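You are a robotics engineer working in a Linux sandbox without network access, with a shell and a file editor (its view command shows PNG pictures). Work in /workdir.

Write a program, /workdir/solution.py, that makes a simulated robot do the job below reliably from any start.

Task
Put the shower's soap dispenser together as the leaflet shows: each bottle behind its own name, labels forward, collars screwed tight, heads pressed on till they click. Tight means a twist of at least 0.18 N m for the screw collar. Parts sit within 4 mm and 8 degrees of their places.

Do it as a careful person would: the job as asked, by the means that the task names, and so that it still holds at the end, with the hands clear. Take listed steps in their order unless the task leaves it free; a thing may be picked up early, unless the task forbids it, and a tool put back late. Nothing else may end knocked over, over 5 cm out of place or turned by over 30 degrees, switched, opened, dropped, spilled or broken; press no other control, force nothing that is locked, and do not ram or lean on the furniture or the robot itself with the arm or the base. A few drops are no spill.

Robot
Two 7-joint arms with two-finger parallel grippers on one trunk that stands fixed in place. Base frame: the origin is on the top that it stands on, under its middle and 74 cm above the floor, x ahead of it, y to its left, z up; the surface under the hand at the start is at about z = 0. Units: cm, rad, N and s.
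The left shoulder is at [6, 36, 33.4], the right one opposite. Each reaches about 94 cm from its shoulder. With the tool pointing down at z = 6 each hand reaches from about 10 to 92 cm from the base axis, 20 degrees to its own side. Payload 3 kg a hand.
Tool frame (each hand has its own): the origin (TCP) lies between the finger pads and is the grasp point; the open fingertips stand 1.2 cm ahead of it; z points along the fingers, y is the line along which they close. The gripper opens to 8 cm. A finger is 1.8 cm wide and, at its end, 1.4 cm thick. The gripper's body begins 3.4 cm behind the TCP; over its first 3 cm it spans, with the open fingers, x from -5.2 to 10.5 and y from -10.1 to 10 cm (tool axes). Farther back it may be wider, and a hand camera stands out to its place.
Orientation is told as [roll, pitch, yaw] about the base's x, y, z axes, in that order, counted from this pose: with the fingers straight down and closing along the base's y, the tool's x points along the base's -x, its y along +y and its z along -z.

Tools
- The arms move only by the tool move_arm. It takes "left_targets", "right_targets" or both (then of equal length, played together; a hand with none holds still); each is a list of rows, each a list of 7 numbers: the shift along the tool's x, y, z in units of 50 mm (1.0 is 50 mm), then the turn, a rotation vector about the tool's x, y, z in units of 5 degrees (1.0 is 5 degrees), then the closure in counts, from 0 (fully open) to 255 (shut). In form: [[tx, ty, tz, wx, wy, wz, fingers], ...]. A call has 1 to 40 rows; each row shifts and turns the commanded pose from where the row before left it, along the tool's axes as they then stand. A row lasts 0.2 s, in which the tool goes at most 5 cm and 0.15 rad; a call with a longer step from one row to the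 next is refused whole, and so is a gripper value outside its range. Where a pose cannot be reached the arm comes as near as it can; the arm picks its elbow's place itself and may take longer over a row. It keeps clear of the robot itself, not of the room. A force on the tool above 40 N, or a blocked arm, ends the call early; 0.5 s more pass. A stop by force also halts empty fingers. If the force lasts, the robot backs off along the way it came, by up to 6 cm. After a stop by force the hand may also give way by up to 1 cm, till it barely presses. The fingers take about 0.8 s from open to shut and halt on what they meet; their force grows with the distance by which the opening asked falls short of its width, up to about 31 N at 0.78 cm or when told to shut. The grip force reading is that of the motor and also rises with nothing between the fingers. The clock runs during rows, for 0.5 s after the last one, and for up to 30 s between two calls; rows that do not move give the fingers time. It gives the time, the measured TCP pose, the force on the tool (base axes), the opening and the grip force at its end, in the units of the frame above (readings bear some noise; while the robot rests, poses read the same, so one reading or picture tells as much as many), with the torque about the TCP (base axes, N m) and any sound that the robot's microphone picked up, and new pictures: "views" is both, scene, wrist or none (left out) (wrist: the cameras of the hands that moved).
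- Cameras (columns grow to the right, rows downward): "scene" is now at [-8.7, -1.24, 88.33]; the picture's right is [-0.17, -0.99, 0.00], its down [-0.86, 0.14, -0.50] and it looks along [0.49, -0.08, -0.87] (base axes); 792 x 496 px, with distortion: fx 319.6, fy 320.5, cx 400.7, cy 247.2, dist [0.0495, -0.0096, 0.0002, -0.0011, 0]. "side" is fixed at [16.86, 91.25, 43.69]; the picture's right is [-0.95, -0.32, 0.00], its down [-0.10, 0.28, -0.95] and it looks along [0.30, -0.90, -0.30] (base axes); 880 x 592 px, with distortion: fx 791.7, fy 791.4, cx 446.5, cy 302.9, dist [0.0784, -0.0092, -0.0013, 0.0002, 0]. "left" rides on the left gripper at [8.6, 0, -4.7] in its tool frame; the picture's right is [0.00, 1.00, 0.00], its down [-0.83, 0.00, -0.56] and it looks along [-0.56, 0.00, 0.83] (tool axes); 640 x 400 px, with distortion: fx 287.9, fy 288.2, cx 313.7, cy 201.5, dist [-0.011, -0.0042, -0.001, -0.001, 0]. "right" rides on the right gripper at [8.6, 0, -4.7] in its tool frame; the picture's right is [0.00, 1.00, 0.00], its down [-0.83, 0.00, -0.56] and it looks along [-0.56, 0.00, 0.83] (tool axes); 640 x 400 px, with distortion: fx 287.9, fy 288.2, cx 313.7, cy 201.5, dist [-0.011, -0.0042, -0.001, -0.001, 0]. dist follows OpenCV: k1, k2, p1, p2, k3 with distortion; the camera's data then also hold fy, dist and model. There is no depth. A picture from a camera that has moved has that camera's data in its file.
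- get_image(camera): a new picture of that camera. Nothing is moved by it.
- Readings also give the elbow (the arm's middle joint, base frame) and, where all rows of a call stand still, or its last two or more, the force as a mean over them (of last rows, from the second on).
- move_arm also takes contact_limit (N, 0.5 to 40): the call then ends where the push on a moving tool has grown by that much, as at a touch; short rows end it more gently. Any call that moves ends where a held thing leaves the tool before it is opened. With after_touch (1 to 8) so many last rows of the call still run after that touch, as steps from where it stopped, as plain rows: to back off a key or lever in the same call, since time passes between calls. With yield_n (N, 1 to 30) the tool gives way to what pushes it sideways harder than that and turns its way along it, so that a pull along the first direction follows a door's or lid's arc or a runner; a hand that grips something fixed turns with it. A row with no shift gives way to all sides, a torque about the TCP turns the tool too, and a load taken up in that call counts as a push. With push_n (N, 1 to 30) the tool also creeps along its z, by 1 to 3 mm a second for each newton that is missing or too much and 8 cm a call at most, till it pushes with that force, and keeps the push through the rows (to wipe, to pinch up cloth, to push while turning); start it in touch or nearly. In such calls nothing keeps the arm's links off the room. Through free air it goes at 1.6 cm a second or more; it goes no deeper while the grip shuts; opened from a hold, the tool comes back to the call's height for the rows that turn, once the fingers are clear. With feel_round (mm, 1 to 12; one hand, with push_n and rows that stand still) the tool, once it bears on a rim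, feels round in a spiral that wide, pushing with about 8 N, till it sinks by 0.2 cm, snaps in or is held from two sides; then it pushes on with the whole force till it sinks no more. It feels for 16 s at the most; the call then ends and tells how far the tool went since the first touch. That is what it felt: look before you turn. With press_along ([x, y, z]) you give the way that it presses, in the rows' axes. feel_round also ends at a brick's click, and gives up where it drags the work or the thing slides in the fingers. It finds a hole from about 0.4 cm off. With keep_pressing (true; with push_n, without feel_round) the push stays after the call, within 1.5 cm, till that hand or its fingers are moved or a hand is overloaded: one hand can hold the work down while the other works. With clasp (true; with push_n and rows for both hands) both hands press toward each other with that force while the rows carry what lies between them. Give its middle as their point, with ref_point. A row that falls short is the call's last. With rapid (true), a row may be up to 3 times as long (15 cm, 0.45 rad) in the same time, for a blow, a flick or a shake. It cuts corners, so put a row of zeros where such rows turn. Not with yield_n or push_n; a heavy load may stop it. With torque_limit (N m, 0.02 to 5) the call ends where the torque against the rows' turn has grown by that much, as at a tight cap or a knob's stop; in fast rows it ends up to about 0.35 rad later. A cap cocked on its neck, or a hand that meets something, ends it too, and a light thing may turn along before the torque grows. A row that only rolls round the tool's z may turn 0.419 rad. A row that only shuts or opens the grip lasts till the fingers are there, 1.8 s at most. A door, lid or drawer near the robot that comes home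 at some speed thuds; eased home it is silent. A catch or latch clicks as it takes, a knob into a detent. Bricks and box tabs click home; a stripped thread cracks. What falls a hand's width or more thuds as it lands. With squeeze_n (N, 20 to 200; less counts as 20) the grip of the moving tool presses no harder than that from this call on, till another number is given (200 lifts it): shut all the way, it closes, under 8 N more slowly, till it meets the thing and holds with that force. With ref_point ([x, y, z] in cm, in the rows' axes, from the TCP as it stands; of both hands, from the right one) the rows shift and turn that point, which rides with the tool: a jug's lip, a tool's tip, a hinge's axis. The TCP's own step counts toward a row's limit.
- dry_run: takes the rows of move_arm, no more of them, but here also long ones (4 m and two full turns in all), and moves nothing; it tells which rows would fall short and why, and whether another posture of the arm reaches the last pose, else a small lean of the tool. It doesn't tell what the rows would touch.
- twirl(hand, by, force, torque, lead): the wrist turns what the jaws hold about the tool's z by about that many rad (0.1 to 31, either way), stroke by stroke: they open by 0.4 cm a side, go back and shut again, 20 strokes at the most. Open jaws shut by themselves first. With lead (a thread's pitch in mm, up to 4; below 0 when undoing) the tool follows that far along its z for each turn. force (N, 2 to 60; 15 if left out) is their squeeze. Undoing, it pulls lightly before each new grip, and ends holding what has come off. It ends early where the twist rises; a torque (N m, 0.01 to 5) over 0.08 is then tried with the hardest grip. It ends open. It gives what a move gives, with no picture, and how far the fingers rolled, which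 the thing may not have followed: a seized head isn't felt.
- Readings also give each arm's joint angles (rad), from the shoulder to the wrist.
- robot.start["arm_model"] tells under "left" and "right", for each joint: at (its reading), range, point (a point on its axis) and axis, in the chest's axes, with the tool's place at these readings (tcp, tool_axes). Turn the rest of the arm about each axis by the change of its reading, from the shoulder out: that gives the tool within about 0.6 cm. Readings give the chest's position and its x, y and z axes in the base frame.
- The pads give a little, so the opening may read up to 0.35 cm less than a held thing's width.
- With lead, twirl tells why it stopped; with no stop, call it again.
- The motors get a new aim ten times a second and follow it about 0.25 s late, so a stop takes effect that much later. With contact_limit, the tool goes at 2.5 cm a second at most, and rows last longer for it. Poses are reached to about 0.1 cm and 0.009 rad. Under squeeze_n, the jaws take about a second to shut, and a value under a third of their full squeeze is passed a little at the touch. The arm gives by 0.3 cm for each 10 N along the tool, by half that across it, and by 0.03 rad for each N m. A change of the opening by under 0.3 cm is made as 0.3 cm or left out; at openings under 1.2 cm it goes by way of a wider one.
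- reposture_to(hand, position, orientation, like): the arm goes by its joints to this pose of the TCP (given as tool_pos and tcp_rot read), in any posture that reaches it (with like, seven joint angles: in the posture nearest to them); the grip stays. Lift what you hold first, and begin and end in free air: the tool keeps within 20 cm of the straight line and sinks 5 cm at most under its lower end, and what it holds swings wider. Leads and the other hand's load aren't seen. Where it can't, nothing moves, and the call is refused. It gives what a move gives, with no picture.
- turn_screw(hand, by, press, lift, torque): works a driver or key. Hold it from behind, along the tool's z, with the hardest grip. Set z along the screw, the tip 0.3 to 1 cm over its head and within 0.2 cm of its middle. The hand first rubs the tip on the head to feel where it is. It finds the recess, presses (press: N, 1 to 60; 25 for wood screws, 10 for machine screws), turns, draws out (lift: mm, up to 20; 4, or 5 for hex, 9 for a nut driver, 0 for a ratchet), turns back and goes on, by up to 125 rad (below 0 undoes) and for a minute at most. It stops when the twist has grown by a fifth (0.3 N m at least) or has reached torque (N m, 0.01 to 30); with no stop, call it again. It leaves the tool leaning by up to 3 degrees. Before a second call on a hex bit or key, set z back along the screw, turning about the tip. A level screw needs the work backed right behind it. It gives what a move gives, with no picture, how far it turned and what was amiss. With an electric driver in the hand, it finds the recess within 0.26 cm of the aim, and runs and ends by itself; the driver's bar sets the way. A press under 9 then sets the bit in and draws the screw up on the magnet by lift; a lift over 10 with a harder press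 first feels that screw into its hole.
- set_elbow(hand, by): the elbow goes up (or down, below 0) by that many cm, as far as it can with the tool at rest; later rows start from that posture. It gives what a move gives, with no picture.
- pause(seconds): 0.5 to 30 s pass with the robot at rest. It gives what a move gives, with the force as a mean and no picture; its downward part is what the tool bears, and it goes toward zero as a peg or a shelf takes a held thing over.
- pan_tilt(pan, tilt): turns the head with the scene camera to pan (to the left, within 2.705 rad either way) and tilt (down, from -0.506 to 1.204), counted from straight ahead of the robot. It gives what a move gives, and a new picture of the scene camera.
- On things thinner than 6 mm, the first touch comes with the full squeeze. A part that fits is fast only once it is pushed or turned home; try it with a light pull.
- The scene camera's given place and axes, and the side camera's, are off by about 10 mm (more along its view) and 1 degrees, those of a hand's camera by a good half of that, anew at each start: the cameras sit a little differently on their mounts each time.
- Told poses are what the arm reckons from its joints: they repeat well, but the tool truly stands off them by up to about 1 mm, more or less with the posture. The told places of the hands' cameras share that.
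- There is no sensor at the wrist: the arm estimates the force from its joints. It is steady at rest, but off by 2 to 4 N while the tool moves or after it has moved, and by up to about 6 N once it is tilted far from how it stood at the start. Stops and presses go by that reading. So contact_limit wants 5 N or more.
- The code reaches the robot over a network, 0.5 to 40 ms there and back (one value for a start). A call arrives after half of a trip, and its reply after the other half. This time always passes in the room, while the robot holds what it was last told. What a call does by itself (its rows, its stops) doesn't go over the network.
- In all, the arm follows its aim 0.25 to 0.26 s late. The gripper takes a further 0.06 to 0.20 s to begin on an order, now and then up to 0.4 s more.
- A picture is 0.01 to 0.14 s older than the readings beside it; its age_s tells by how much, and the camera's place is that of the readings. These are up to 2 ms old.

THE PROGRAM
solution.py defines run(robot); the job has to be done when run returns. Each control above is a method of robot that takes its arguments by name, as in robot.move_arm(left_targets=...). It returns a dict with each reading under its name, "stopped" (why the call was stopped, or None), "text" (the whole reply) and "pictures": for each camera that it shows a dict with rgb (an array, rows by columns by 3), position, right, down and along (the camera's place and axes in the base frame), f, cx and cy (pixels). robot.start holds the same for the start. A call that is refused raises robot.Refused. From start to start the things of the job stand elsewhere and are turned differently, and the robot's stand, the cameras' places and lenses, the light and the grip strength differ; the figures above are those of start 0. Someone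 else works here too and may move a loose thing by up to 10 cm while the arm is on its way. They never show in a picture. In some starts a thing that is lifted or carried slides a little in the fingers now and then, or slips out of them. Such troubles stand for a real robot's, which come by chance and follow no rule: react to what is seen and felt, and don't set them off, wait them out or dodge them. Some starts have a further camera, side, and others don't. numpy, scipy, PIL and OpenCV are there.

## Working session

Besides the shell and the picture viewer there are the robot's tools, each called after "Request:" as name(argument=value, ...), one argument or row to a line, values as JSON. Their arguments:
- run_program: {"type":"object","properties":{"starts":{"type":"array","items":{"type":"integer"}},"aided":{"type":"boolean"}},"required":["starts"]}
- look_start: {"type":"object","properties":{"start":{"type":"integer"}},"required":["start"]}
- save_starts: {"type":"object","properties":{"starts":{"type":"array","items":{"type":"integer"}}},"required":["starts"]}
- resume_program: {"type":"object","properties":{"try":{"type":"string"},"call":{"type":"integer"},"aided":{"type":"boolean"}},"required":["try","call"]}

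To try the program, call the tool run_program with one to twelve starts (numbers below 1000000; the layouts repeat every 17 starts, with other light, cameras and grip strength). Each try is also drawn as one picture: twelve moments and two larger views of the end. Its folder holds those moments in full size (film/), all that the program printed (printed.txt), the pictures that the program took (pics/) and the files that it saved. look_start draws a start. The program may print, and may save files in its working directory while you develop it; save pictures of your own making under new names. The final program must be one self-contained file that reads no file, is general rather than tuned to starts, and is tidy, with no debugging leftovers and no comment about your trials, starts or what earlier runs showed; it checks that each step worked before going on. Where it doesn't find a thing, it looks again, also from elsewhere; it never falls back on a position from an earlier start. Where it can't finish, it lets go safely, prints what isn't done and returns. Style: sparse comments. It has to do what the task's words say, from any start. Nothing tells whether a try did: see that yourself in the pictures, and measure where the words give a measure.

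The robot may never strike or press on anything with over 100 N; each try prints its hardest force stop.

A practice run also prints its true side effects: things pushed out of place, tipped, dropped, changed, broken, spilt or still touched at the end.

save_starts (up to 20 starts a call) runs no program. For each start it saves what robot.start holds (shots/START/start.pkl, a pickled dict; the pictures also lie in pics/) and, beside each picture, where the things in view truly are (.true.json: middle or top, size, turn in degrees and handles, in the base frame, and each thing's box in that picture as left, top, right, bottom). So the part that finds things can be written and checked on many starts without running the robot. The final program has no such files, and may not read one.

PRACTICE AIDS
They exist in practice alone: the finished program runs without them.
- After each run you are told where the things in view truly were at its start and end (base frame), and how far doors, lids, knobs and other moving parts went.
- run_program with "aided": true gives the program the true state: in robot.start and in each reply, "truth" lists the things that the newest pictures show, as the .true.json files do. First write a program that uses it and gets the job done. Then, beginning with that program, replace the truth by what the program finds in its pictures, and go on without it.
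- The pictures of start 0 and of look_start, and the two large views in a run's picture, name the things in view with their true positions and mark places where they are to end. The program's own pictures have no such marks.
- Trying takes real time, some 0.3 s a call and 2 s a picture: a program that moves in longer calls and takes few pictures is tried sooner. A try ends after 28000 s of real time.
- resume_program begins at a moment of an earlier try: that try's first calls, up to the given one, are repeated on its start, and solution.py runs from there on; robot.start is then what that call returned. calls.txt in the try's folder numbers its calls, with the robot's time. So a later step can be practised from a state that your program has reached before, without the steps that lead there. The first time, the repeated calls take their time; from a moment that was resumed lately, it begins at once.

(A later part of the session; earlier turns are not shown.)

```bash
cd /workdir && cat dev/e_*.py
```

```text
# ---------------------------------------------------------------- the job

# How far a thing may turn and sag in the fingers, and the turns in which it fits its seat.
SPIN = {"tray": 0.7, "bottle": 0.7, "pump": 0, "collar": 0, "head": 6}
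SAG = {"tray": 3.0, "bottle": 0.8, "pump": 0.8, "collar": 0.4, "head": 0.4}
FITS = {"tray": (0, 180), "bottle": (0,), "head": (0,), "pump": ANY_TURN, "collar": ANY_TURN}
RING = np.array([np.zeros(2)] + [frame(yaw=yaw)[:2, 0] for yaw in (0, 180, 60, 240, 120, 300)])
PROBES = np.vstack([0.15 * RING, 0.3 * RING])
TRIES = 4


def level(tool):
    """The level frame at the tool whose y is the fingers' closing line and whose x points to the camera."""
    return frame(*tool[:3, 3], yaw_of(tool @ frame(yaw=90)) + 90)


class Job:
    def __init__(self, robot):
        self.rig = Rig(robot)
        self.scene, self.planner = Scene(self.rig), Planner(self.rig)
        self.caddy, self.taken_as, self.task = self.scene.caddy, None, "finding the things"

    def persist(self, step, *arguments):
        """Begin a step anew till it has worked."""
        for _ in range(5 * TRIES):
            try:
                self.scene.recover()
                return step(*arguments)
            except Slipped as trouble:
                print(trouble)
                for arm in self.rig.arms:
                    arm.back_off()
        raise Stuck("it fails again and again")

    def take(self, thing, plan):
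        arm, scene, lift, fallen = plan.arm, self.scene, LIFT[thing.kind], thing.fallen
        opening = plan.width + widening(thing)

        def tool(height):
            return raised(thing.pose @ plan.grasp, height)

        arm.setbacks.append(tool(0.0))
        arm.travel(arm.aloft(tool(lift), HOVER), plan.posture)
        if not arm.can_reach(tool(lift), tool(0.0)):
            raise Slipped(f"the {arm.name} hand does not reach the {thing.name} that way")
        view = arm.look()
        if not scene.review(view, thing.pose[:3, 3], thing):
            raise Slipped(f"something near the {thing.name} has been moved")
        scene.confirm(thing, view)
        arm.grip(opening)
        there = arm.approach(tool(lift)) and arm.approach(tool(3.0))
        if there:
            scene.confirm(thing, arm.look())
        if not (there and arm.line(tool(2.6), 1.0) and arm.lower(arm.pose[2, 3] - tool(0.0)[2, 3])):
            raise Slipped(f"the {arm.name} hand met something on its way to the {thing.name}")
        arm.grip(0.0)
        if abs(arm.width - plan.width + 0.1) > 0.35:
            arm.grip(opening)
            raise Slipped(f"the {arm.name} hand missed the {thing.name}")
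        closing = arm.pose[:3, 1]
        thing.set(shifted(thing.pose, (arm.pose - tool(0.0))[:3, 3] @ closing * closing), arm)
        arm.load, arm.load_width, self.taken_as = thing, arm.width, thing.place
        arm.setbacks.pop()
        arm.rise(lift, 1.5)
        if fallen:
            arm.rise(np.ptp(thing.skin[:, 2]) / 2, 1.5)
            self.see_hold(arm, arm.look(), swung=True)

    def make_room(self, thing):
        """Set aside what keeps the hands from a thing, or else shove the thing out."""
        other = self.planner.hindrance(thing)
        plan = other and self.planner.plan([other], None)[1]
        if not (plan and np.isfinite(plan.cost)):
            self.shove(thing)
        self.take(other, plan)
        self.set_down(plan.arm, plan.stop)
        raise Slipped(f"the {other.name} was in the way, and has been set aside")

    def shove(self, thing):
        """Move a thing that no hand can take out into the open, and have it looked for anew."""
        plan = not thing.base and self.planner.shove(thing)
        if plan:
            arm, tool, posture, way = plan
            over = raised(tool, RETREAT)
            arm.setbacks.append(tool)
            arm.grip(0.0)
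            arm.travel(arm.aloft(over, HOVER), posture)
            if arm.can_reach(over, tool) and arm.approach(over) and arm.approach(raised(tool, 3.0)):
                if arm.lower(arm.pose[2, 3] - tool[2, 3], 0.3):
                    arm.line(shifted(arm.pose, way), 0.4, contact_limit=2 * TOUCH)
                else:
                    arm.line(shifted(arm.pose, way), 0.25, push_n=8.0, press_along=(-arm.pose[2, :3]).tolist())
                thing.set(shifted(thing.pose, 0.7 * (arm.pose - tool)[:3, 3] * [1, 1, 0]))
                arm.line(shifted(arm.pose, 0.5 * (UP - unit(way))))
            arm.rise(RETREAT)
        self.rig.lose(thing)
        raise Slipped(f"no hand could take the {thing.name} from where it was")

    def see_hold(self, arm, view, swung=False, borne=False):
        """Find how the thing sits in the fingers: as it was taken, unless it has clearly slid. Tells how far it has tilted."""
        thing, solids, pivot, taken = arm.load, self.rig.solids(arm.load), level(arm.pose), arm.pose @ self.taken_as

        def turned(angle, play, sag):
            guess = pivot @ frame(pitch=angle) @ inv(pivot) @ taken
            return fit(thing, [view], solids, guess, (play, 0.3, play, 0.4, sag, SPIN[thing.kind]), pivot)

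        found = firm = turned(0, 0.35, SAG[thing.kind])
        if swung or firm.score < 0.5:
            rivals = [turned(angle, 0.8, 6) for angle in range(-84, 85, 12)]
            best = max(rivals, key=lambda rival: rival.score * rival.seen ** 0.3)
            if best.seen > firm.seen / 2 and best.score > (firm.score + 0.05 if swung else max(firm.score + 0.15, 0.6)):
                found = best
        sunk = (taken - found.pose)[2, 3]
        tilt = tilt_of(inv(taken) @ found.pose) * (found is not firm)
        if found.score > 0.4 and not (borne and sunk > 0.1 and tilt < 6):
            slid = found is not firm or swung or abs(sunk) > 0.25
            thing.set(found.pose if slid or thing.kind == "tray" else raised(found.pose, sunk), arm)
            self.taken_as = thing.place if slid else self.taken_as
        return tilt

    def see_part(self, part, view):
        """Find where a part on the caddy stands within its play."""
        found = fit(part, [view], self.rig.solids(part), part.pose, (0.25, 0.25, 0, 0, 0, 0))
        if found.score > 0.45 and found.seen > 10:
            part.set(found.pose, self.caddy)

    def bring(self, arm, seats, base, under):
        """Bring the held thing over the easiest of these seats, and say where that is as the hand's camera sees it."""
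        thing, entry, solids = arm.load, ENTRY[arm.load.kind] if base else 3.5, self.rig.solids(arm.load)
        rise, (seats, extra) = max(entry, RETREAT), map(np.array, zip(*seats))
        goals = base.pose @ seats if base else seats
        tools = goals @ inv(thing.place)
        costs, postures = arm.rate(tools, arm.load_width + RELEASE, solids, rise, HOVER, least=0.1)
        for i in np.flatnonzero(np.isfinite(costs)) if base else ():
            costs[i] += 3 * hidden(carry(goals[i], thing.skin)[::3], (raised(tools[i], entry) @ MOUNT)[:3, 3], solids).mean() ** 2
        best = (costs + extra + 0.12 * np.abs(postures - arm.joints).sum(1)).argmin()
        if not np.isfinite(costs[best]):
            raise Slipped(f"the {arm.name} hand cannot bring the {thing.name} to its place")
        arm.setbacks.append(tools[best])
        arm.travel(arm.aloft(raised(tools[best], rise), HOVER), postures[best])
        goal = goals[best]
        for height in (rise, entry, entry)[:3 if base else 2]:
            view = arm.look()
            if self.see_hold(arm, view) > (6 if base else 20):
                raise Slipped(f"the {thing.name} has tilted in the fingers")
            if not self.scene.review(view, goal[:3, 3], self.caddy):
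                raise Slipped(f"something near the place of the {thing.name} has been moved")
            if base:
                self.scene.confirm(base, view, 0.15)
                goal = base.pose @ seats[best]
            if under:
                self.see_part(under, view)
                goal = shifted(goal, (under.pose - goal)[:3, 3] * [1, 1, 0])
            if not arm.approach(raised(goal, height) @ inv(thing.place)):
                raise Slipped(f"the {thing.name} met something over its place")
        return goal

    def seat(self, arm, goal, slack):
        """Lower the held thing; where it rests on a rim, lift it a little and try beside. The pose at which it went in."""
        thing, heights = arm.load, []
        for aside in PROBES:
            there = shifted(goal, level(arm.pose)[:3, :2] @ aside)
            height = thing.pose[2, 3] - goal[2, 3]
            if heights:
                arm.line(raised(there, height) @ inv(thing.place), 1.0)
            if height < 1.8 or arm.lower(height - 1.2):
                arm.lower(thing.pose[2, 3] - goal[2, 3] + slack / 2, 0.2)
            tilted = self.see_hold(arm, arm.look(), borne=True) > 6
            height, ends = thing.pose[2, 3] - goal[2, 3], (carry(thing.pose, thing.skin) - carry(goal, thing.skin))[:, 2]
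            heights.append(height)
            lowest = height < max(heights) - 0.12 or len(heights) > len(RING) and height < min(heights) + 0.06
            if height < (max(slack, 0.35) if lowest else slack) and np.abs(ends).max() < slack + 0.3:
                return there
            arm.rise(0.8, 1.0)
            if tilted:
                break
        raise Slipped(f"the {thing.name} does not go into its place")

    def press(self, arm, clicks):
        """Push a head down till one more click is heard. One that has not entered does not give at all."""
        rest, top, force = arm.read("contact_force")[2], arm.pose[2, 3], 0.0
        for _ in range(10):
            gives = arm.pose[2, 3] < top - 0.06
            if self.rig.clicks > clicks or force > (29 if gives else 13) or arm.load.pose[2, 3] < HEAD_END - 0.5:
                break
            arm.push(0.25)
            force = arm.read("contact_force")[2] - rest
        arm.push(-GIVE * force)
        return self.rig.clicks > clicks

    def clings(self, arm):
        """Lift a head off its pump; True, and down again, if the bottle has come up with it."""
        bottle = min(self.scene.bottles.values(), key=lambda bottle: apart(bottle.pose, arm.load.pose)[0])
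        arm.rise(max(HEAD_START + 2.0 - arm.load.pose[2, 3], 0.0), 1.0)
        view, solids = arm.look(), self.rig.solids(*[thing for thing in self.rig.things if thing.base is self.caddy])
        up, down = (fit(bottle, [view], solids, raised(bottle.pose, z), (0.2, 0.2, z / 3, 1, 1, 1)) for z in (2.0, 0.0))
        if up.score < max(down.score + 0.15, 0.45) or up.pose[2, 3] < BOTTLE_Z + 0.7:
            return False
        arm.lower(2.4, 0.2)
        return True

    def put(self, arm, seats, base=None, under=None):
        """Let go of the held thing at one of the seats. Gives a view of it there, or None if it is still held."""
        thing, clicks, goal = arm.load, self.rig.clicks, None
        snaps = base and thing.kind == "head"
        try:
            self.scene.recover()
            goal = self.bring(arm, seats, base, under)
            if snaps:
                self.seat(arm, raised(goal, HEAD_START - HEAD_END), 0.13)
                if not self.press(arm, clicks):
                    raise Slipped("a head does not click")
            elif base:
                goal = self.seat(arm, goal, 0.25)
            else:
                arm.lower(thing.pose[2, 3] - goal[2, 3] + 0.35, 0.25)
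                goal = raised(goal, (thing.pose - goal)[2, 3])
        except Slipped as trouble:
            if not arm.load:
                raise
            print(trouble)
            if not (snaps and goal is not None and self.clings(arm)):
                arm.back_off()
                self.see_hold(arm, arm.look())
                return None
            if not self.press(arm, clicks):
                self.release(arm, goal, base)
                raise Stuck("a head has jammed") from trouble
        arm.setbacks.pop()
        return self.release(arm, goal, base)

    def release(self, arm, goal, base):
        """Let go, come up and look. A thing that has come up on a finger is gripped again."""
        thing, hold, arm.load = arm.load, arm.load.place, None
        thing.set(goal, base)
        arm.grip(arm.load_width + RELEASE)
        arm.rise(RETREAT)
        view, solids = arm.look(), self.rig.solids(thing)
        down, up = (fit(thing, [view], solids, pose, (0.6, 0.6, 0.3, 1, 1, 1)) for pose in (goal, arm.pose @ hold))
        if up.score > max(down.score + 0.25, 0.55):
            arm.grip(0.0)
            if abs(arm.width - arm.load_width) < 0.3:
                arm.load, thing.base, thing.place = thing, arm, hold
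                return None
            arm.grip(arm.load_width + RELEASE)
        return view

    def set_down(self, arm, stop=None):
        """Put the held thing on a free spot, as upright as it can be, or a pump in a free hole of its stand."""
        thing, stand = arm.load, self.scene.stand
        taken = [pump.place[0, 3] for pump in self.scene.pumps if pump.base is stand]
        holes = [(hole @ frame(yaw=yaw), 0.0) for hole in HOLES for yaw in ANY_TURN if all(abs(hole[0, 3] - x) > 2 for x in taken)]
        if thing.kind == "pump" and self.put(arm, holes, stand):
            return
        for _ in range(TRIES):
            rests = self.planner.rests(thing, stop)
            view = rests and self.put(arm, rests)
            if view:
                break
        else:
            raise Stuck(f"the {thing.name} cannot be put down")
        if tilt_of(thing.pose) > 1 or thing.pose[2, 3] > 0.5:
            arm.setbacks.append(raised(arm.pose, -RETREAT))
            self.rig.lose(thing)
        else:
            thing.set(raised(thing.pose, -thing.pose[2, 3]))
            self.scene.confirm(thing, view)

    def inspect(self, part, view):
        """How a part that has been let go is seen to sit."""
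        solids, spin = self.rig.solids(part), SPIN[part.kind] * 2
        held = fit(part, [view], solids, part.pose, (0.2, 0.2, 0.05, 0.5, 0.5, spin))
        free = fit(part, [view], solids, part.pose, (0.5, 0.5, 1.0, 4, 4, spin))
        return free if free.score > held.score + 0.15 else held

    def mount(self, things, seat, under):
        """Put one of these like things at its seat on the caddy, and give it back."""
        goal, loose = self.caddy.pose @ seat, [thing for thing in things if thing.base is not self.caddy]
        loose = [thing for thing in loose if apart(thing.pose, goal)[0] < 3] or loose
        known = not things[0].colour or self.scene.face(things[0])
        thing, plan = self.planner.plan(loose, goal if known else None)
        arm, thing.haunts = plan.arm, [thing.pose, goal]
        tries = plan.direct * (1 if thing.kind == "head" or thing.fallen else TRIES)
        if not np.isfinite(plan.cost):
            self.make_room(thing)
        self.take(thing, plan)
        seats = [(seat @ frame(yaw=yaw), 0.0) for yaw in FITS[thing.kind]]
        for _ in range(tries):
            view = self.put(arm, seats, self.caddy, under)
            if view:
                break
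        else:
            self.set_down(arm, plan.stop)
            raise Slipped(f"the {thing.name} has been put down, to be taken anew")
        found = self.inspect(thing, view)
        off = (found.pose - thing.pose)[:3, 3]
        if thing.kind == "head":
            self.straighten(arm, thing, found)
        elif found.score < 0.25 or max(np.hypot(*off[:2]), off[2]) > 0.6 or tilt_of(found.pose) > 7:
            thing.set(found.pose) if found.score > 0.45 else self.rig.lose(thing)
            raise Slipped(f"the {thing.name} does not sit in its place")
        return thing

    def straighten(self, arm, head, found):
        """Turn a head that sits askew, with the hand that has just let go of it."""
        askew = yaw_of(inv(head.pose) @ found.pose)
        if found.score > 0.5 and abs(askew) > 4.5 and arm.lower(RETREAT):
            arm.grip(0.0)
            arm.line(head.pose @ frame(yaw=-askew) @ inv(head.pose) @ arm.pose, torque_limit=0.2)
            arm.grip(arm.load_width + RELEASE)
            arm.rise(RETREAT)

    def grip_collar(self, collar):
        """Set a hand round a collar, along its axis, with room for the wrist to turn."""
        tools, plans = np.array([pointing(*collar.pose[:2, 3], COLLAR_START + 2.3, yaw) for yaw in ANY_TURN]), []
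        for arm in self.rig.arms:
            costs, postures = arm.rate(tools, 4.6, self.rig.solids(collar), RETREAT, HOVER, least=0.1)
            costs = costs + 0.3 * np.abs(postures[:, 6] + 0.8) + 0.1 * np.abs(postures - arm.joints).sum(1)
            plans.append((costs.min(), arm, tools[costs.argmin()], postures[costs.argmin()]))
        cost, arm, tool, posture = min(plans, key=lambda plan: plan[0])
        if not np.isfinite(cost):
            raise Stuck("no hand reaches the collar from above")
        arm.setbacks.append(tool)
        arm.travel(raised(tool, RETREAT), posture)
        arm.grip(4.6)
        for _ in range(2):
            view = arm.look()
            self.scene.confirm(self.caddy, view, 0.15)
            self.see_part(collar, view)
            tool = shifted(tool, (collar.pose - tool)[:3, 3] * [1, 1, 0])
            there = arm.approach(raised(tool, 3.5))
        if not (there and arm.lower(arm.pose[2, 3] - tool[2, 3])):
            raise Slipped(f"the {arm.name} hand met something on its way to the collar")
        arm.setbacks.pop()
        return arm

    def twirl(self, arm, by, **options):
        reply = self.rig.call("twirl", hand=arm.name, by=by, lead=10 * THREAD_LEAD * np.sign(by), force=20, **options)
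        arm.closure = int(255 * (1 - arm.width / 8))
        return abs(reply["fingers rolled"]), "twist" in str(reply["stopped"])

    def screw(self, collar):
        arm, rolled = self.grip_collar(collar), 0.0
        for by, torque in [(21.0, 0.25)] + 4 * [(3.0, 0.25)] + 4 * [(3.0, 0.21)]:
            if arm.pose[2, 3] < COLLAR_END + 2.3:
                arm.rise(COLLAR_END + 2.4 - arm.pose[2, 3])
            more, tight = self.twirl(arm, by, torque=torque)
            rolled += more
            if tight:
                break
        collar.set(raised(collar.pose, COLLAR_END - collar.pose[2, 3]), self.caddy)
        arm.rise(RETREAT)
        down = self.inspect(collar, arm.look()).pose[2, 3] < COLLAR_END + 0.45
        if tight and not down and rolled < 15 and arm.lower(RETREAT):
            self.twirl(arm, -rolled - 2)
            arm.grip(4.6)
            collar.set(raised(collar.pose, COLLAR_START - COLLAR_END), self.caddy)
        if not (tight and (down or rolled > 15)):
            raise Slipped("a collar is not down and tight")

    def fit_on(self, things, x, y, z, under=None):
        self.task = f"putting the {things[0].name} in its place, and what comes after it"
        return self.persist(self.mount, things, frame(x, y, z), under)

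    def fit_bottles(self):
        """Stand each bottle behind its name, and once more if its front is then seen to be bare."""
        scene = self.scene
        bottles = [scene.bottles[colour] for colour in scene.order]
        for _ in range(TRIES):
            for bottle, well in zip(bottles, WELLS):
                if bottle.base is not self.caddy:
                    self.fit_on([bottle], *well, BOTTLE_Z)
            views = scene.front_view(self.caddy.pose @ frame(y=WELLS[0][1] - 2.5, z=7.4), 19.0)
            wrong = [bottle for bottle in bottles if scene.label_scores(bottle, views)[0] < 0.3]
            if not wrong:
                return bottles
            for bottle in wrong:
                scene.faced.discard(bottle)
                bottle.set(bottle.pose)
        raise Stuck("a label does not face forward")

    def run(self):
        scene = self.scene
        views = scene.survey()
        self.persist(lambda: [scene.face(bottle, views) for bottle in scene.bottles.values()])
        self.fit_on([scene.tray], 0.0, SLOT_Y, TRAY_Z)
        bottles = self.fit_bottles()
        pumps = [self.fit_on(scene.pumps, *well, PUMP_Z, bottle) for well, bottle in zip(WELLS, bottles)]
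        for well, bottle in zip(WELLS, bottles):
            collar = self.fit_on(scene.collars, *well, COLLAR_START, bottle)
            self.task = "screwing the collars tight, and what comes after it"
            self.persist(self.screw, collar)
        for well, pump in zip(WELLS, pumps):
            self.fit_on(scene.heads, *well, HEAD_END, pump)

    def leave(self):
        """Let go of what is still held, and take the hands away."""
        for arm in self.rig.arms:
            for step in (self.set_down, self.lay_down, Arm.back_off, Arm.park):
                try:
                    if arm.load or step in (Arm.back_off, Arm.park):
                        step(arm)
                except (Stuck, Slipped, self.rig.robot.Refused) as trouble:
                    print(trouble)

    def lay_down(self, arm):
        arm.lower(arm.load.floor(arm.load.pose) + 1.0)
        self.release(arm, arm.load.pose, None)


def run(robot):
    job = Job(robot)
    try:
        job.run()
    except (Stuck, Slipped, robot.Refused) as trouble:
        print(f"Not done: {job.task}; {trouble}")
    job.leave()
```

```bash
cd /workdir && cat dev/d_*.py
```

```text
# ---------------------------------------------------------------- keeping track of the things

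# The score from which a fit is believed, and how far off a first guess of the turn may be.
SURE = {"caddy": 0.55, "leaflet": 0.5, "stand": 0.5, "tray": 0.55, "bottle": 0.6, "pump": 0.5, "collar": 0.7, "head": 0.62}
SWING = {"caddy": 4, "leaflet": 5, "stand": 5, "tray": 5, "bottle": 12, "pump": 0, "collar": 0, "head": 20}
HUES = np.array([(-0.6, 1.2, -0.6), (0.35, -0.1, -0.25), (-0.6, -0.2, 0.8)])
SPOTS = [(22, 20), (48, 20), (22, -20), (48, -20)]
MORE_SPOTS = [(35, 0), (18, 0), (55, 0), (35, 38), (35, -38), (58, 38), (58, -38), (20, -45), (20, 45)]


def sure(thing, pose):
    return SURE[thing.kind] - 0.1 * (thing.kind == "collar" and on_side(pose))


def merit(found):
    return found.score * found.seen ** 0.15


def around(pose, reach):
    x, y = pose[:2, 3]
    return max(x - reach, TABLE[0]), min(x + reach, TABLE[1]), max(y - reach, TABLE[2]), min(y + reach, TABLE[3])


class Scene:
    def __init__(self, rig):
        self.rig, self.faced, self.decoys, self.doubts = rig, set(), [], []
        self.caddy, self.leaflet, self.stand, self.tray = map(Thing, ("caddy", "leaflet", "stand", "tray"))
        self.bottles = {colour: Thing("bottle", colour) for colour in COLOURS}
        self.pumps, self.collars, self.heads = ([Thing(kind) for _ in WELLS] for kind in ("pump", "collar", "head"))
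        rig.things = [self.caddy, self.leaflet, self.stand, *self.bottles.values(), self.tray,
                      *self.pumps, *self.collars, *self.heads]

    def lost(self):
        return [thing for thing in self.rig.things if thing.place is None]

    def peer(self, poses, arm=None, extra=0.0):
        """A view from one of these poses, by the hand that holds something or else by the one that is out."""
        arms = [arm for arm in self.rig.arms if arm.load] or ([arm] if arm else self.rig.arms)
        for arm in sorted(arms, key=lambda arm: np.linalg.norm(arm.pose[:3, 3] - poses[:, :3, 3].mean(0))):
            if arm.visit(poses, extra):
                if not arm.load and arm.closure:
                    arm.grip(8.0)
                return [arm.look()]
        return []

    def overlook(self, spot, distance=48.0):
        return self.peer(vantages(np.r_[spot, 0.0], distance, ROUND, (34, 20)))

    def front_view(self, face, width, before=()):
        """A view of a face that looks along its -y, from where it shows best but for the views had before."""
        points, solids = carry(face, np.outer(np.linspace(-0.5, 0.5, 9), (width, 0, 0))), self.rig.solids()
        yaws = yaw_of(face) + 90 + np.arange(-60, 61, 15)
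        poses = np.vstack([vantages(face[:3, 3], distance, yaws, (0, 12, 22, -12)) for distance in (30, 38, 46)])
        eyes = (poses @ MOUNT)[:, :3, 3]
        extra = np.linalg.norm(eyes - face[:3, 3], axis=1) ** 2 / (20 * (eyes - face[:3, 3]) @ -face[:3, 1])
        extra += [8 * hidden(points, eye, solids).mean() for eye in eyes]
        for view in before:
            extra += 20 * (np.linalg.norm(eyes - view.camera[:3, 3], axis=1) < 8)
        return self.peer(poses, extra=extra)

    def vacant(self, thing, poses):
        """Which of these poses nothing else takes up. A bottle is unmistakable, and may have pushed small things aside."""
        core = thing.skin + 0.5 * (thing.skin.mean(0) - thing.skin)
        points = carry_all(np.array(poses), np.vstack([core, thing.shape[0].pose[:3, 3]]))
        but = [other for other in self.rig.things if other.base is thing or thing.colour and other.kind in LIFT]
        return clearance(points, 0.0, self.rig.solids(thing, *but)) > -0.2

    def borne(self, thing, pose):
        """Whether the thing would stay at that pose: flat on the table, or in touch with something."""
        flat = abs(np.sin(np.radians(2 * tilt_of(pose)))) < 0.45 and abs(thing.floor(pose)) < 0.6
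        return flat or clearance(carry(pose, thing.skin)[None], 0.0, self.rig.solids(thing))[0] < 0.8

    def right_colour(self, thing, pose, views):
        if not thing.colour:
            return True
        faces = [pose @ frame(z=10.4, roll=-90)] + [pose @ frame(z=1.6, yaw=yaw) @ frame(y=-2.5) for yaw in (0, 90, 180, 270)]
        patches = [view.patch(face, (-1.8, 1.8), (-1.0, 0.0, 1.0), self.rig.solids(thing)) for face in faces for view in views]
        patches = [patch for patch in patches if patch is not None]
        return bool(patches) and list(COLOURS)[(HUES @ np.median(patches, 0)).argmax()] == thing.colour

    def place(self, thing, views, guess, play):
        swing = SWING[thing.kind] or 10 * (tilt_of(guess) > 12)
        return fit(thing, views, self.rig.solids(thing), guess, (play, play, 0, 0, 0, swing * min(play, 1)))

    def candidates(self, thing, views, region, count, fallen=False, grace=0.0):
        """The places in the region that look most like the thing, the best first."""
        lies = thing.lies() if fallen else [np.eye(4)]
        lies += [raised(lie, CADDY_TOP) for lie in lies if fallen and abs(np.sin(np.radians(2 * tilt_of(lie)))) < 0.2]
        guesses = thing.haunts * fallen
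        for lie in lies:
            poses = [pose for _, pose in sorted(scan(thing, views, region, lie), key=lambda peak: -peak[0])[:150]]
            poses = [pose for pose in poses if all(apart(pose, decoy)[0] > 2.5 for decoy in self.decoys)]
            guesses += [pose for pose, free in zip(poses, self.vacant(thing, poses)) if free][:count] if poses else []
        fits = [self.place(thing, views, pose, 3.0 if thing is self.leaflet else 1.0) for pose in guesses]
        for found in sorted(fits, key=merit, reverse=True)[:5 * fallen]:
            free = fit(thing, views, self.rig.solids(thing), found.pose, (0.7, 0.7, 1.5, 12, 12, 8))
            fits.append(free._replace(score=free.score - 0.06))
        fits = [found for found in fits if found.score + grace > sure(thing, found.pose) and found.seen > 15]
        return sorted((found for found in fits if self.borne(thing, found.pose)), key=merit, reverse=True)

    def search(self, views, things, region=TABLE, fallen=False, grace=0.0):
        """Give a pose to each of these lost things that the views show. What scores within the grace is noted as a doubt."""
        for name in dict.fromkeys(thing.name for thing in things if fallen or thing.kind != "pump"):
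            like = [thing for thing in things if thing.name == name]
            for found in self.candidates(like[0], views, region, 3 if fallen else 4 + 2 * len(like), fallen, grace):
                if like and self.vacant(like[0], [found.pose])[0] and self.right_colour(like[0], found.pose, views):
                    self.faced.discard(like[0])
                    if found.score > sure(like[0], found.pose):
                        like.pop(0).set(found.pose)
                    else:
                        self.doubts.append((like[0], found))

    def survey(self):
        rig, views = self.rig, []
        for arm in rig.arms:
            arm.surface()
        for spot in SPOTS:
            views += self.peer(vantages(np.r_[spot, 0.0], 48.0, [0], [34]), rig.arms[spot[1] < 0]) or self.overlook(spot)
        for spot in MORE_SPOTS:
            fits = [found for view in views for found in self.candidates(self.caddy, [view], TABLE, 2) if found.seen > 100]
            if fits:
                self.caddy.set(max(fits, key=lambda found: found.score * found.seen ** 0.5).pose)
                break
            views += self.overlook(spot)
        else:
            raise Stuck("the caddy is nowhere to be seen")
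        calibrate(rig, self.caddy, views)
        self.search(views, [self.leaflet])
        close = self.circle(30.0 if self.leaflet.pose is not None else 40.0, (120, 0, -120), 15, rig.arms[::-1])
        calibrate(rig, self.caddy, views + close)
        self.leaflet.set(None)
        self.search(views, [self.leaflet])
        views += close
        self.search(views, self.lost())
        for pump, hole in zip(self.pumps, HOLES):
            pump.base, pump.place = self.stand, hole
        self.recover(views)
        views += self.circle(15.0, (60, -60), 30, rig.arms)
        calibrate(rig, self.caddy, views)
        self.order = self.read_names(views)
        return views

    def circle(self, distance, sides, step, arms):
        """Views of the caddy from about these sides, by each hand."""
        middle, front, steps = self.caddy.pose[:3, 3] + CADDY_TOP * UP, yaw_of(self.caddy.pose) + 90, np.arange(-3, 4)
        return [view for arm, side in product(arms, sides) for view in
                self.peer(vantages(middle, distance, front + side + step * steps, (0, 15)), arm, np.repeat(steps ** 2 / 4, 2))]

    def examine(self, thing, pose):
        """Look from several sides at where a thing seems to lie. It is lost unless these views show it."""
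        middle, distance, views = thing.pivot(pose), 17 + np.ptp(thing.corners, axis=0).max(), []
        for yaws in np.reshape(ROUND, (3, 4)):
            for farther, leans in ((0, (0, 15, 30)), (9, (0, 15, 30)), (14, (-15, 0, 15, 45, 56))):
                fresh = self.peer(vantages(middle[:3, 3], distance + farther, yaws, leans))
                views += fresh
                if fresh:
                    break
        thing.set(None)
        thing.haunts = thing.haunts[:2] + [pose]
        if views:
            self.search(views, [thing], around(middle, 8), fallen=True, grace=0.12)
            self.review(views[-1], middle[:3, 3], thing)
        if thing.pose is None:
            thing.haunts.pop()
            self.decoys.append(pose)
        elif thing.kind == "collar" and on_side(thing.pose) and thing.pose[:2, 2] @ pose[:2, 2] < 0:
            thing.set(thing.pose @ frame(z=1.9, roll=180))  # on its side it looks alike either way round

    def recover(self, views=()):
        """Look for what is lost: first where it was last seen, then all over the table."""
        views, last_seen = list(views), self.rig.last_seen
        for thing in self.lost():
            if thing in last_seen and thing.floor(last_seen[thing]) < 2:
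                self.examine(thing, last_seen[thing])
        self.decoys = []
        spots = [(last_seen[thing][:2, 3] + aside, 38.0) for thing in self.lost() if thing in last_seen
                 for aside in ((0, 0), (-7, 12), (-7, -12), (12, 0))]
        for spot, distance in spots + [(spot, 42.0) for spot in MORE_SPOTS + SPOTS]:
            if not self.lost():
                break
            fresh = self.overlook(spot, distance) or self.overlook(spot, distance + 12)
            views += fresh
            for some in (fresh, views[-4:]) if fresh else ():
                self.search(some, [thing for thing in self.lost() if thing not in last_seen])
            for thing in [thing for thing in self.lost() if thing in last_seen and fresh]:
                self.search(views[-2:], [thing], around(fresh[0].camera, 36), fallen=True)
                if thing.pose is not None:
                    self.examine(thing, thing.pose)
        for thing, found in sorted(self.doubts, key=lambda doubt: -merit(doubt[1])):
            if thing.pose is None:
                thing.set(found.pose)
        self.decoys, self.doubts = [], []
        if self.lost() == [self.leaflet]:
            self.rig.things.remove(self.leaflet)
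        if self.lost():
            raise Stuck(f"the {self.lost()[0].name} is nowhere to be seen")

    def read_names(self, views):
        """The colours of the caddy's name plates, from its left to its right."""
        front, tried = self.caddy.pose @ frame(y=-6.5, z=1.8), []
        for _ in range(6):
            totals = dict.fromkeys(permutations(range(3)), 0.0)
            for view in views + tried:
                plates = [view.patch(front @ frame(x), np.linspace(-2.8, 2.8, 15), (-0.6, -0.2, 0.2, 0.6), self.rig.solids())
                          for x, _ in WELLS]
                for order in totals if all(plate is not None for plate in plates) else ():
                    totals[order] += sum(HUES[hue] @ plate for hue, plate in zip(order, plates))
            second, best = sorted(totals, key=totals.get)[-2:]
            if totals[best] > totals[second] + 0.1:
                return [list(COLOURS)[hue] for hue in best]
            tried += self.front_view(front, 21.0, tried)
        raise Stuck("the names on the caddy cannot be read")

    def label_scores(self, bottle, views):
        """For each face, how clearly it bears a label's outline; nan if it is not seen."""
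        scores, label, solids = np.full(4, np.nan), Thing("label", bottle.colour), self.rig.solids()
        for side, view in product(range(4), views):
            turned = bottle.pose @ frame(yaw=90 * side)
            if unit(carry(inv(turned @ label.shape[0].pose), view.camera[:3, 3]))[2] > 0.25:
                found = fit(label, [view], solids, turned, (0.15, 0.15, 0, 0, 0, 1.5))
                scores[side] = np.fmax(scores[side], found.score) if found.seen > 13 else scores[side]
        return scores

    def face(self, bottle, views=()):
        """Turn a standing bottle's frame so that its front is the face with the label; False if that is not seen."""
        if bottle in self.faced or bottle.fallen:
            return bottle in self.faced
        scores = self.label_scores(bottle, views)
        for steep, side in product((False, True), (0, 2, 1, 3)):
            if not scores[side] < 0.4 and not (scores > 0.6).any():
                turned = bottle.pose @ frame(yaw=90 * side)
                yaws = yaw_of(turned) + 90 + np.array([0, 20, -20, 40, -40])
                fresh = (self.overlook(carry(turned, np.array([0, -14.0, 0]))[:2], 36.0) if steep
                         else self.peer(vantages(bottle.pose[:3, 3] + 5 * UP, 28.0, yaws, (0, 12))))
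                for view in fresh:
                    self.confirm(bottle, view)
                scores = np.fmax(scores, self.label_scores(bottle, fresh))
        if (scores > 0.6).any() or (scores < 0.4).sum() == 3:
            bottle.set(bottle.pose @ frame(yaw=90 * np.nan_to_num(scores, nan=0.5).argmax()), bottle.base)
            self.faced.add(bottle)
        return bottle in self.faced

    def share_shown(self, thing, view):
        edges = outline(thing, thing.pose, view.camera, 0.02)
        shown = view.shows(carry(thing.pose, edges.points), self.rig.solids(thing))
        return shown.mean() if len(shown) else 0.0

    def follow(self, thing, view):
        """Bring a loose thing's pose up to date. False if it has been moved, or is lost."""
        was, found = thing.pose, self.place(thing, [view], thing.pose, 0.6)
        if found.score < 0.75 and thing.kind != "pump" and not thing.fallen:
            rivals = [rival for rival in self.candidates(thing, [view], around(was, 13), 3)
                      if rival.score > max(found.score + 0.1, 0.7) and rival.seen > found.seen / 2
                      and self.right_colour(thing, rival.pose, [view])]
            if rivals and np.linalg.norm(rivals[0].pose[:3, 3] - was[:3, 3]) > 0.7:
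                self.faced.discard(thing)
                thing.set(rivals[0].pose)
                return False
        if found.score < sure(thing, was) - 0.15:
            self.rig.lose(thing)
            return False
        thing.set(found.pose, thing.base)
        return True

    def confirm(self, thing, view, share=0.25):
        if self.share_shown(thing, view) > share and not self.follow(thing, view):
            raise Slipped(f"the {thing.name} is not where it was")

    def review(self, view, spot, *but):
        """Check the loose things near a spot; True if they all are where they were."""
        near = [thing for thing in self.rig.loose(self.leaflet, *but)
                if np.linalg.norm(carry(thing.pose, thing.skin)[:, :2] - spot[:2], axis=1).min() < 22]
        return all([self.follow(thing, view) for thing in near if self.share_shown(thing, view) > 0.6])
```

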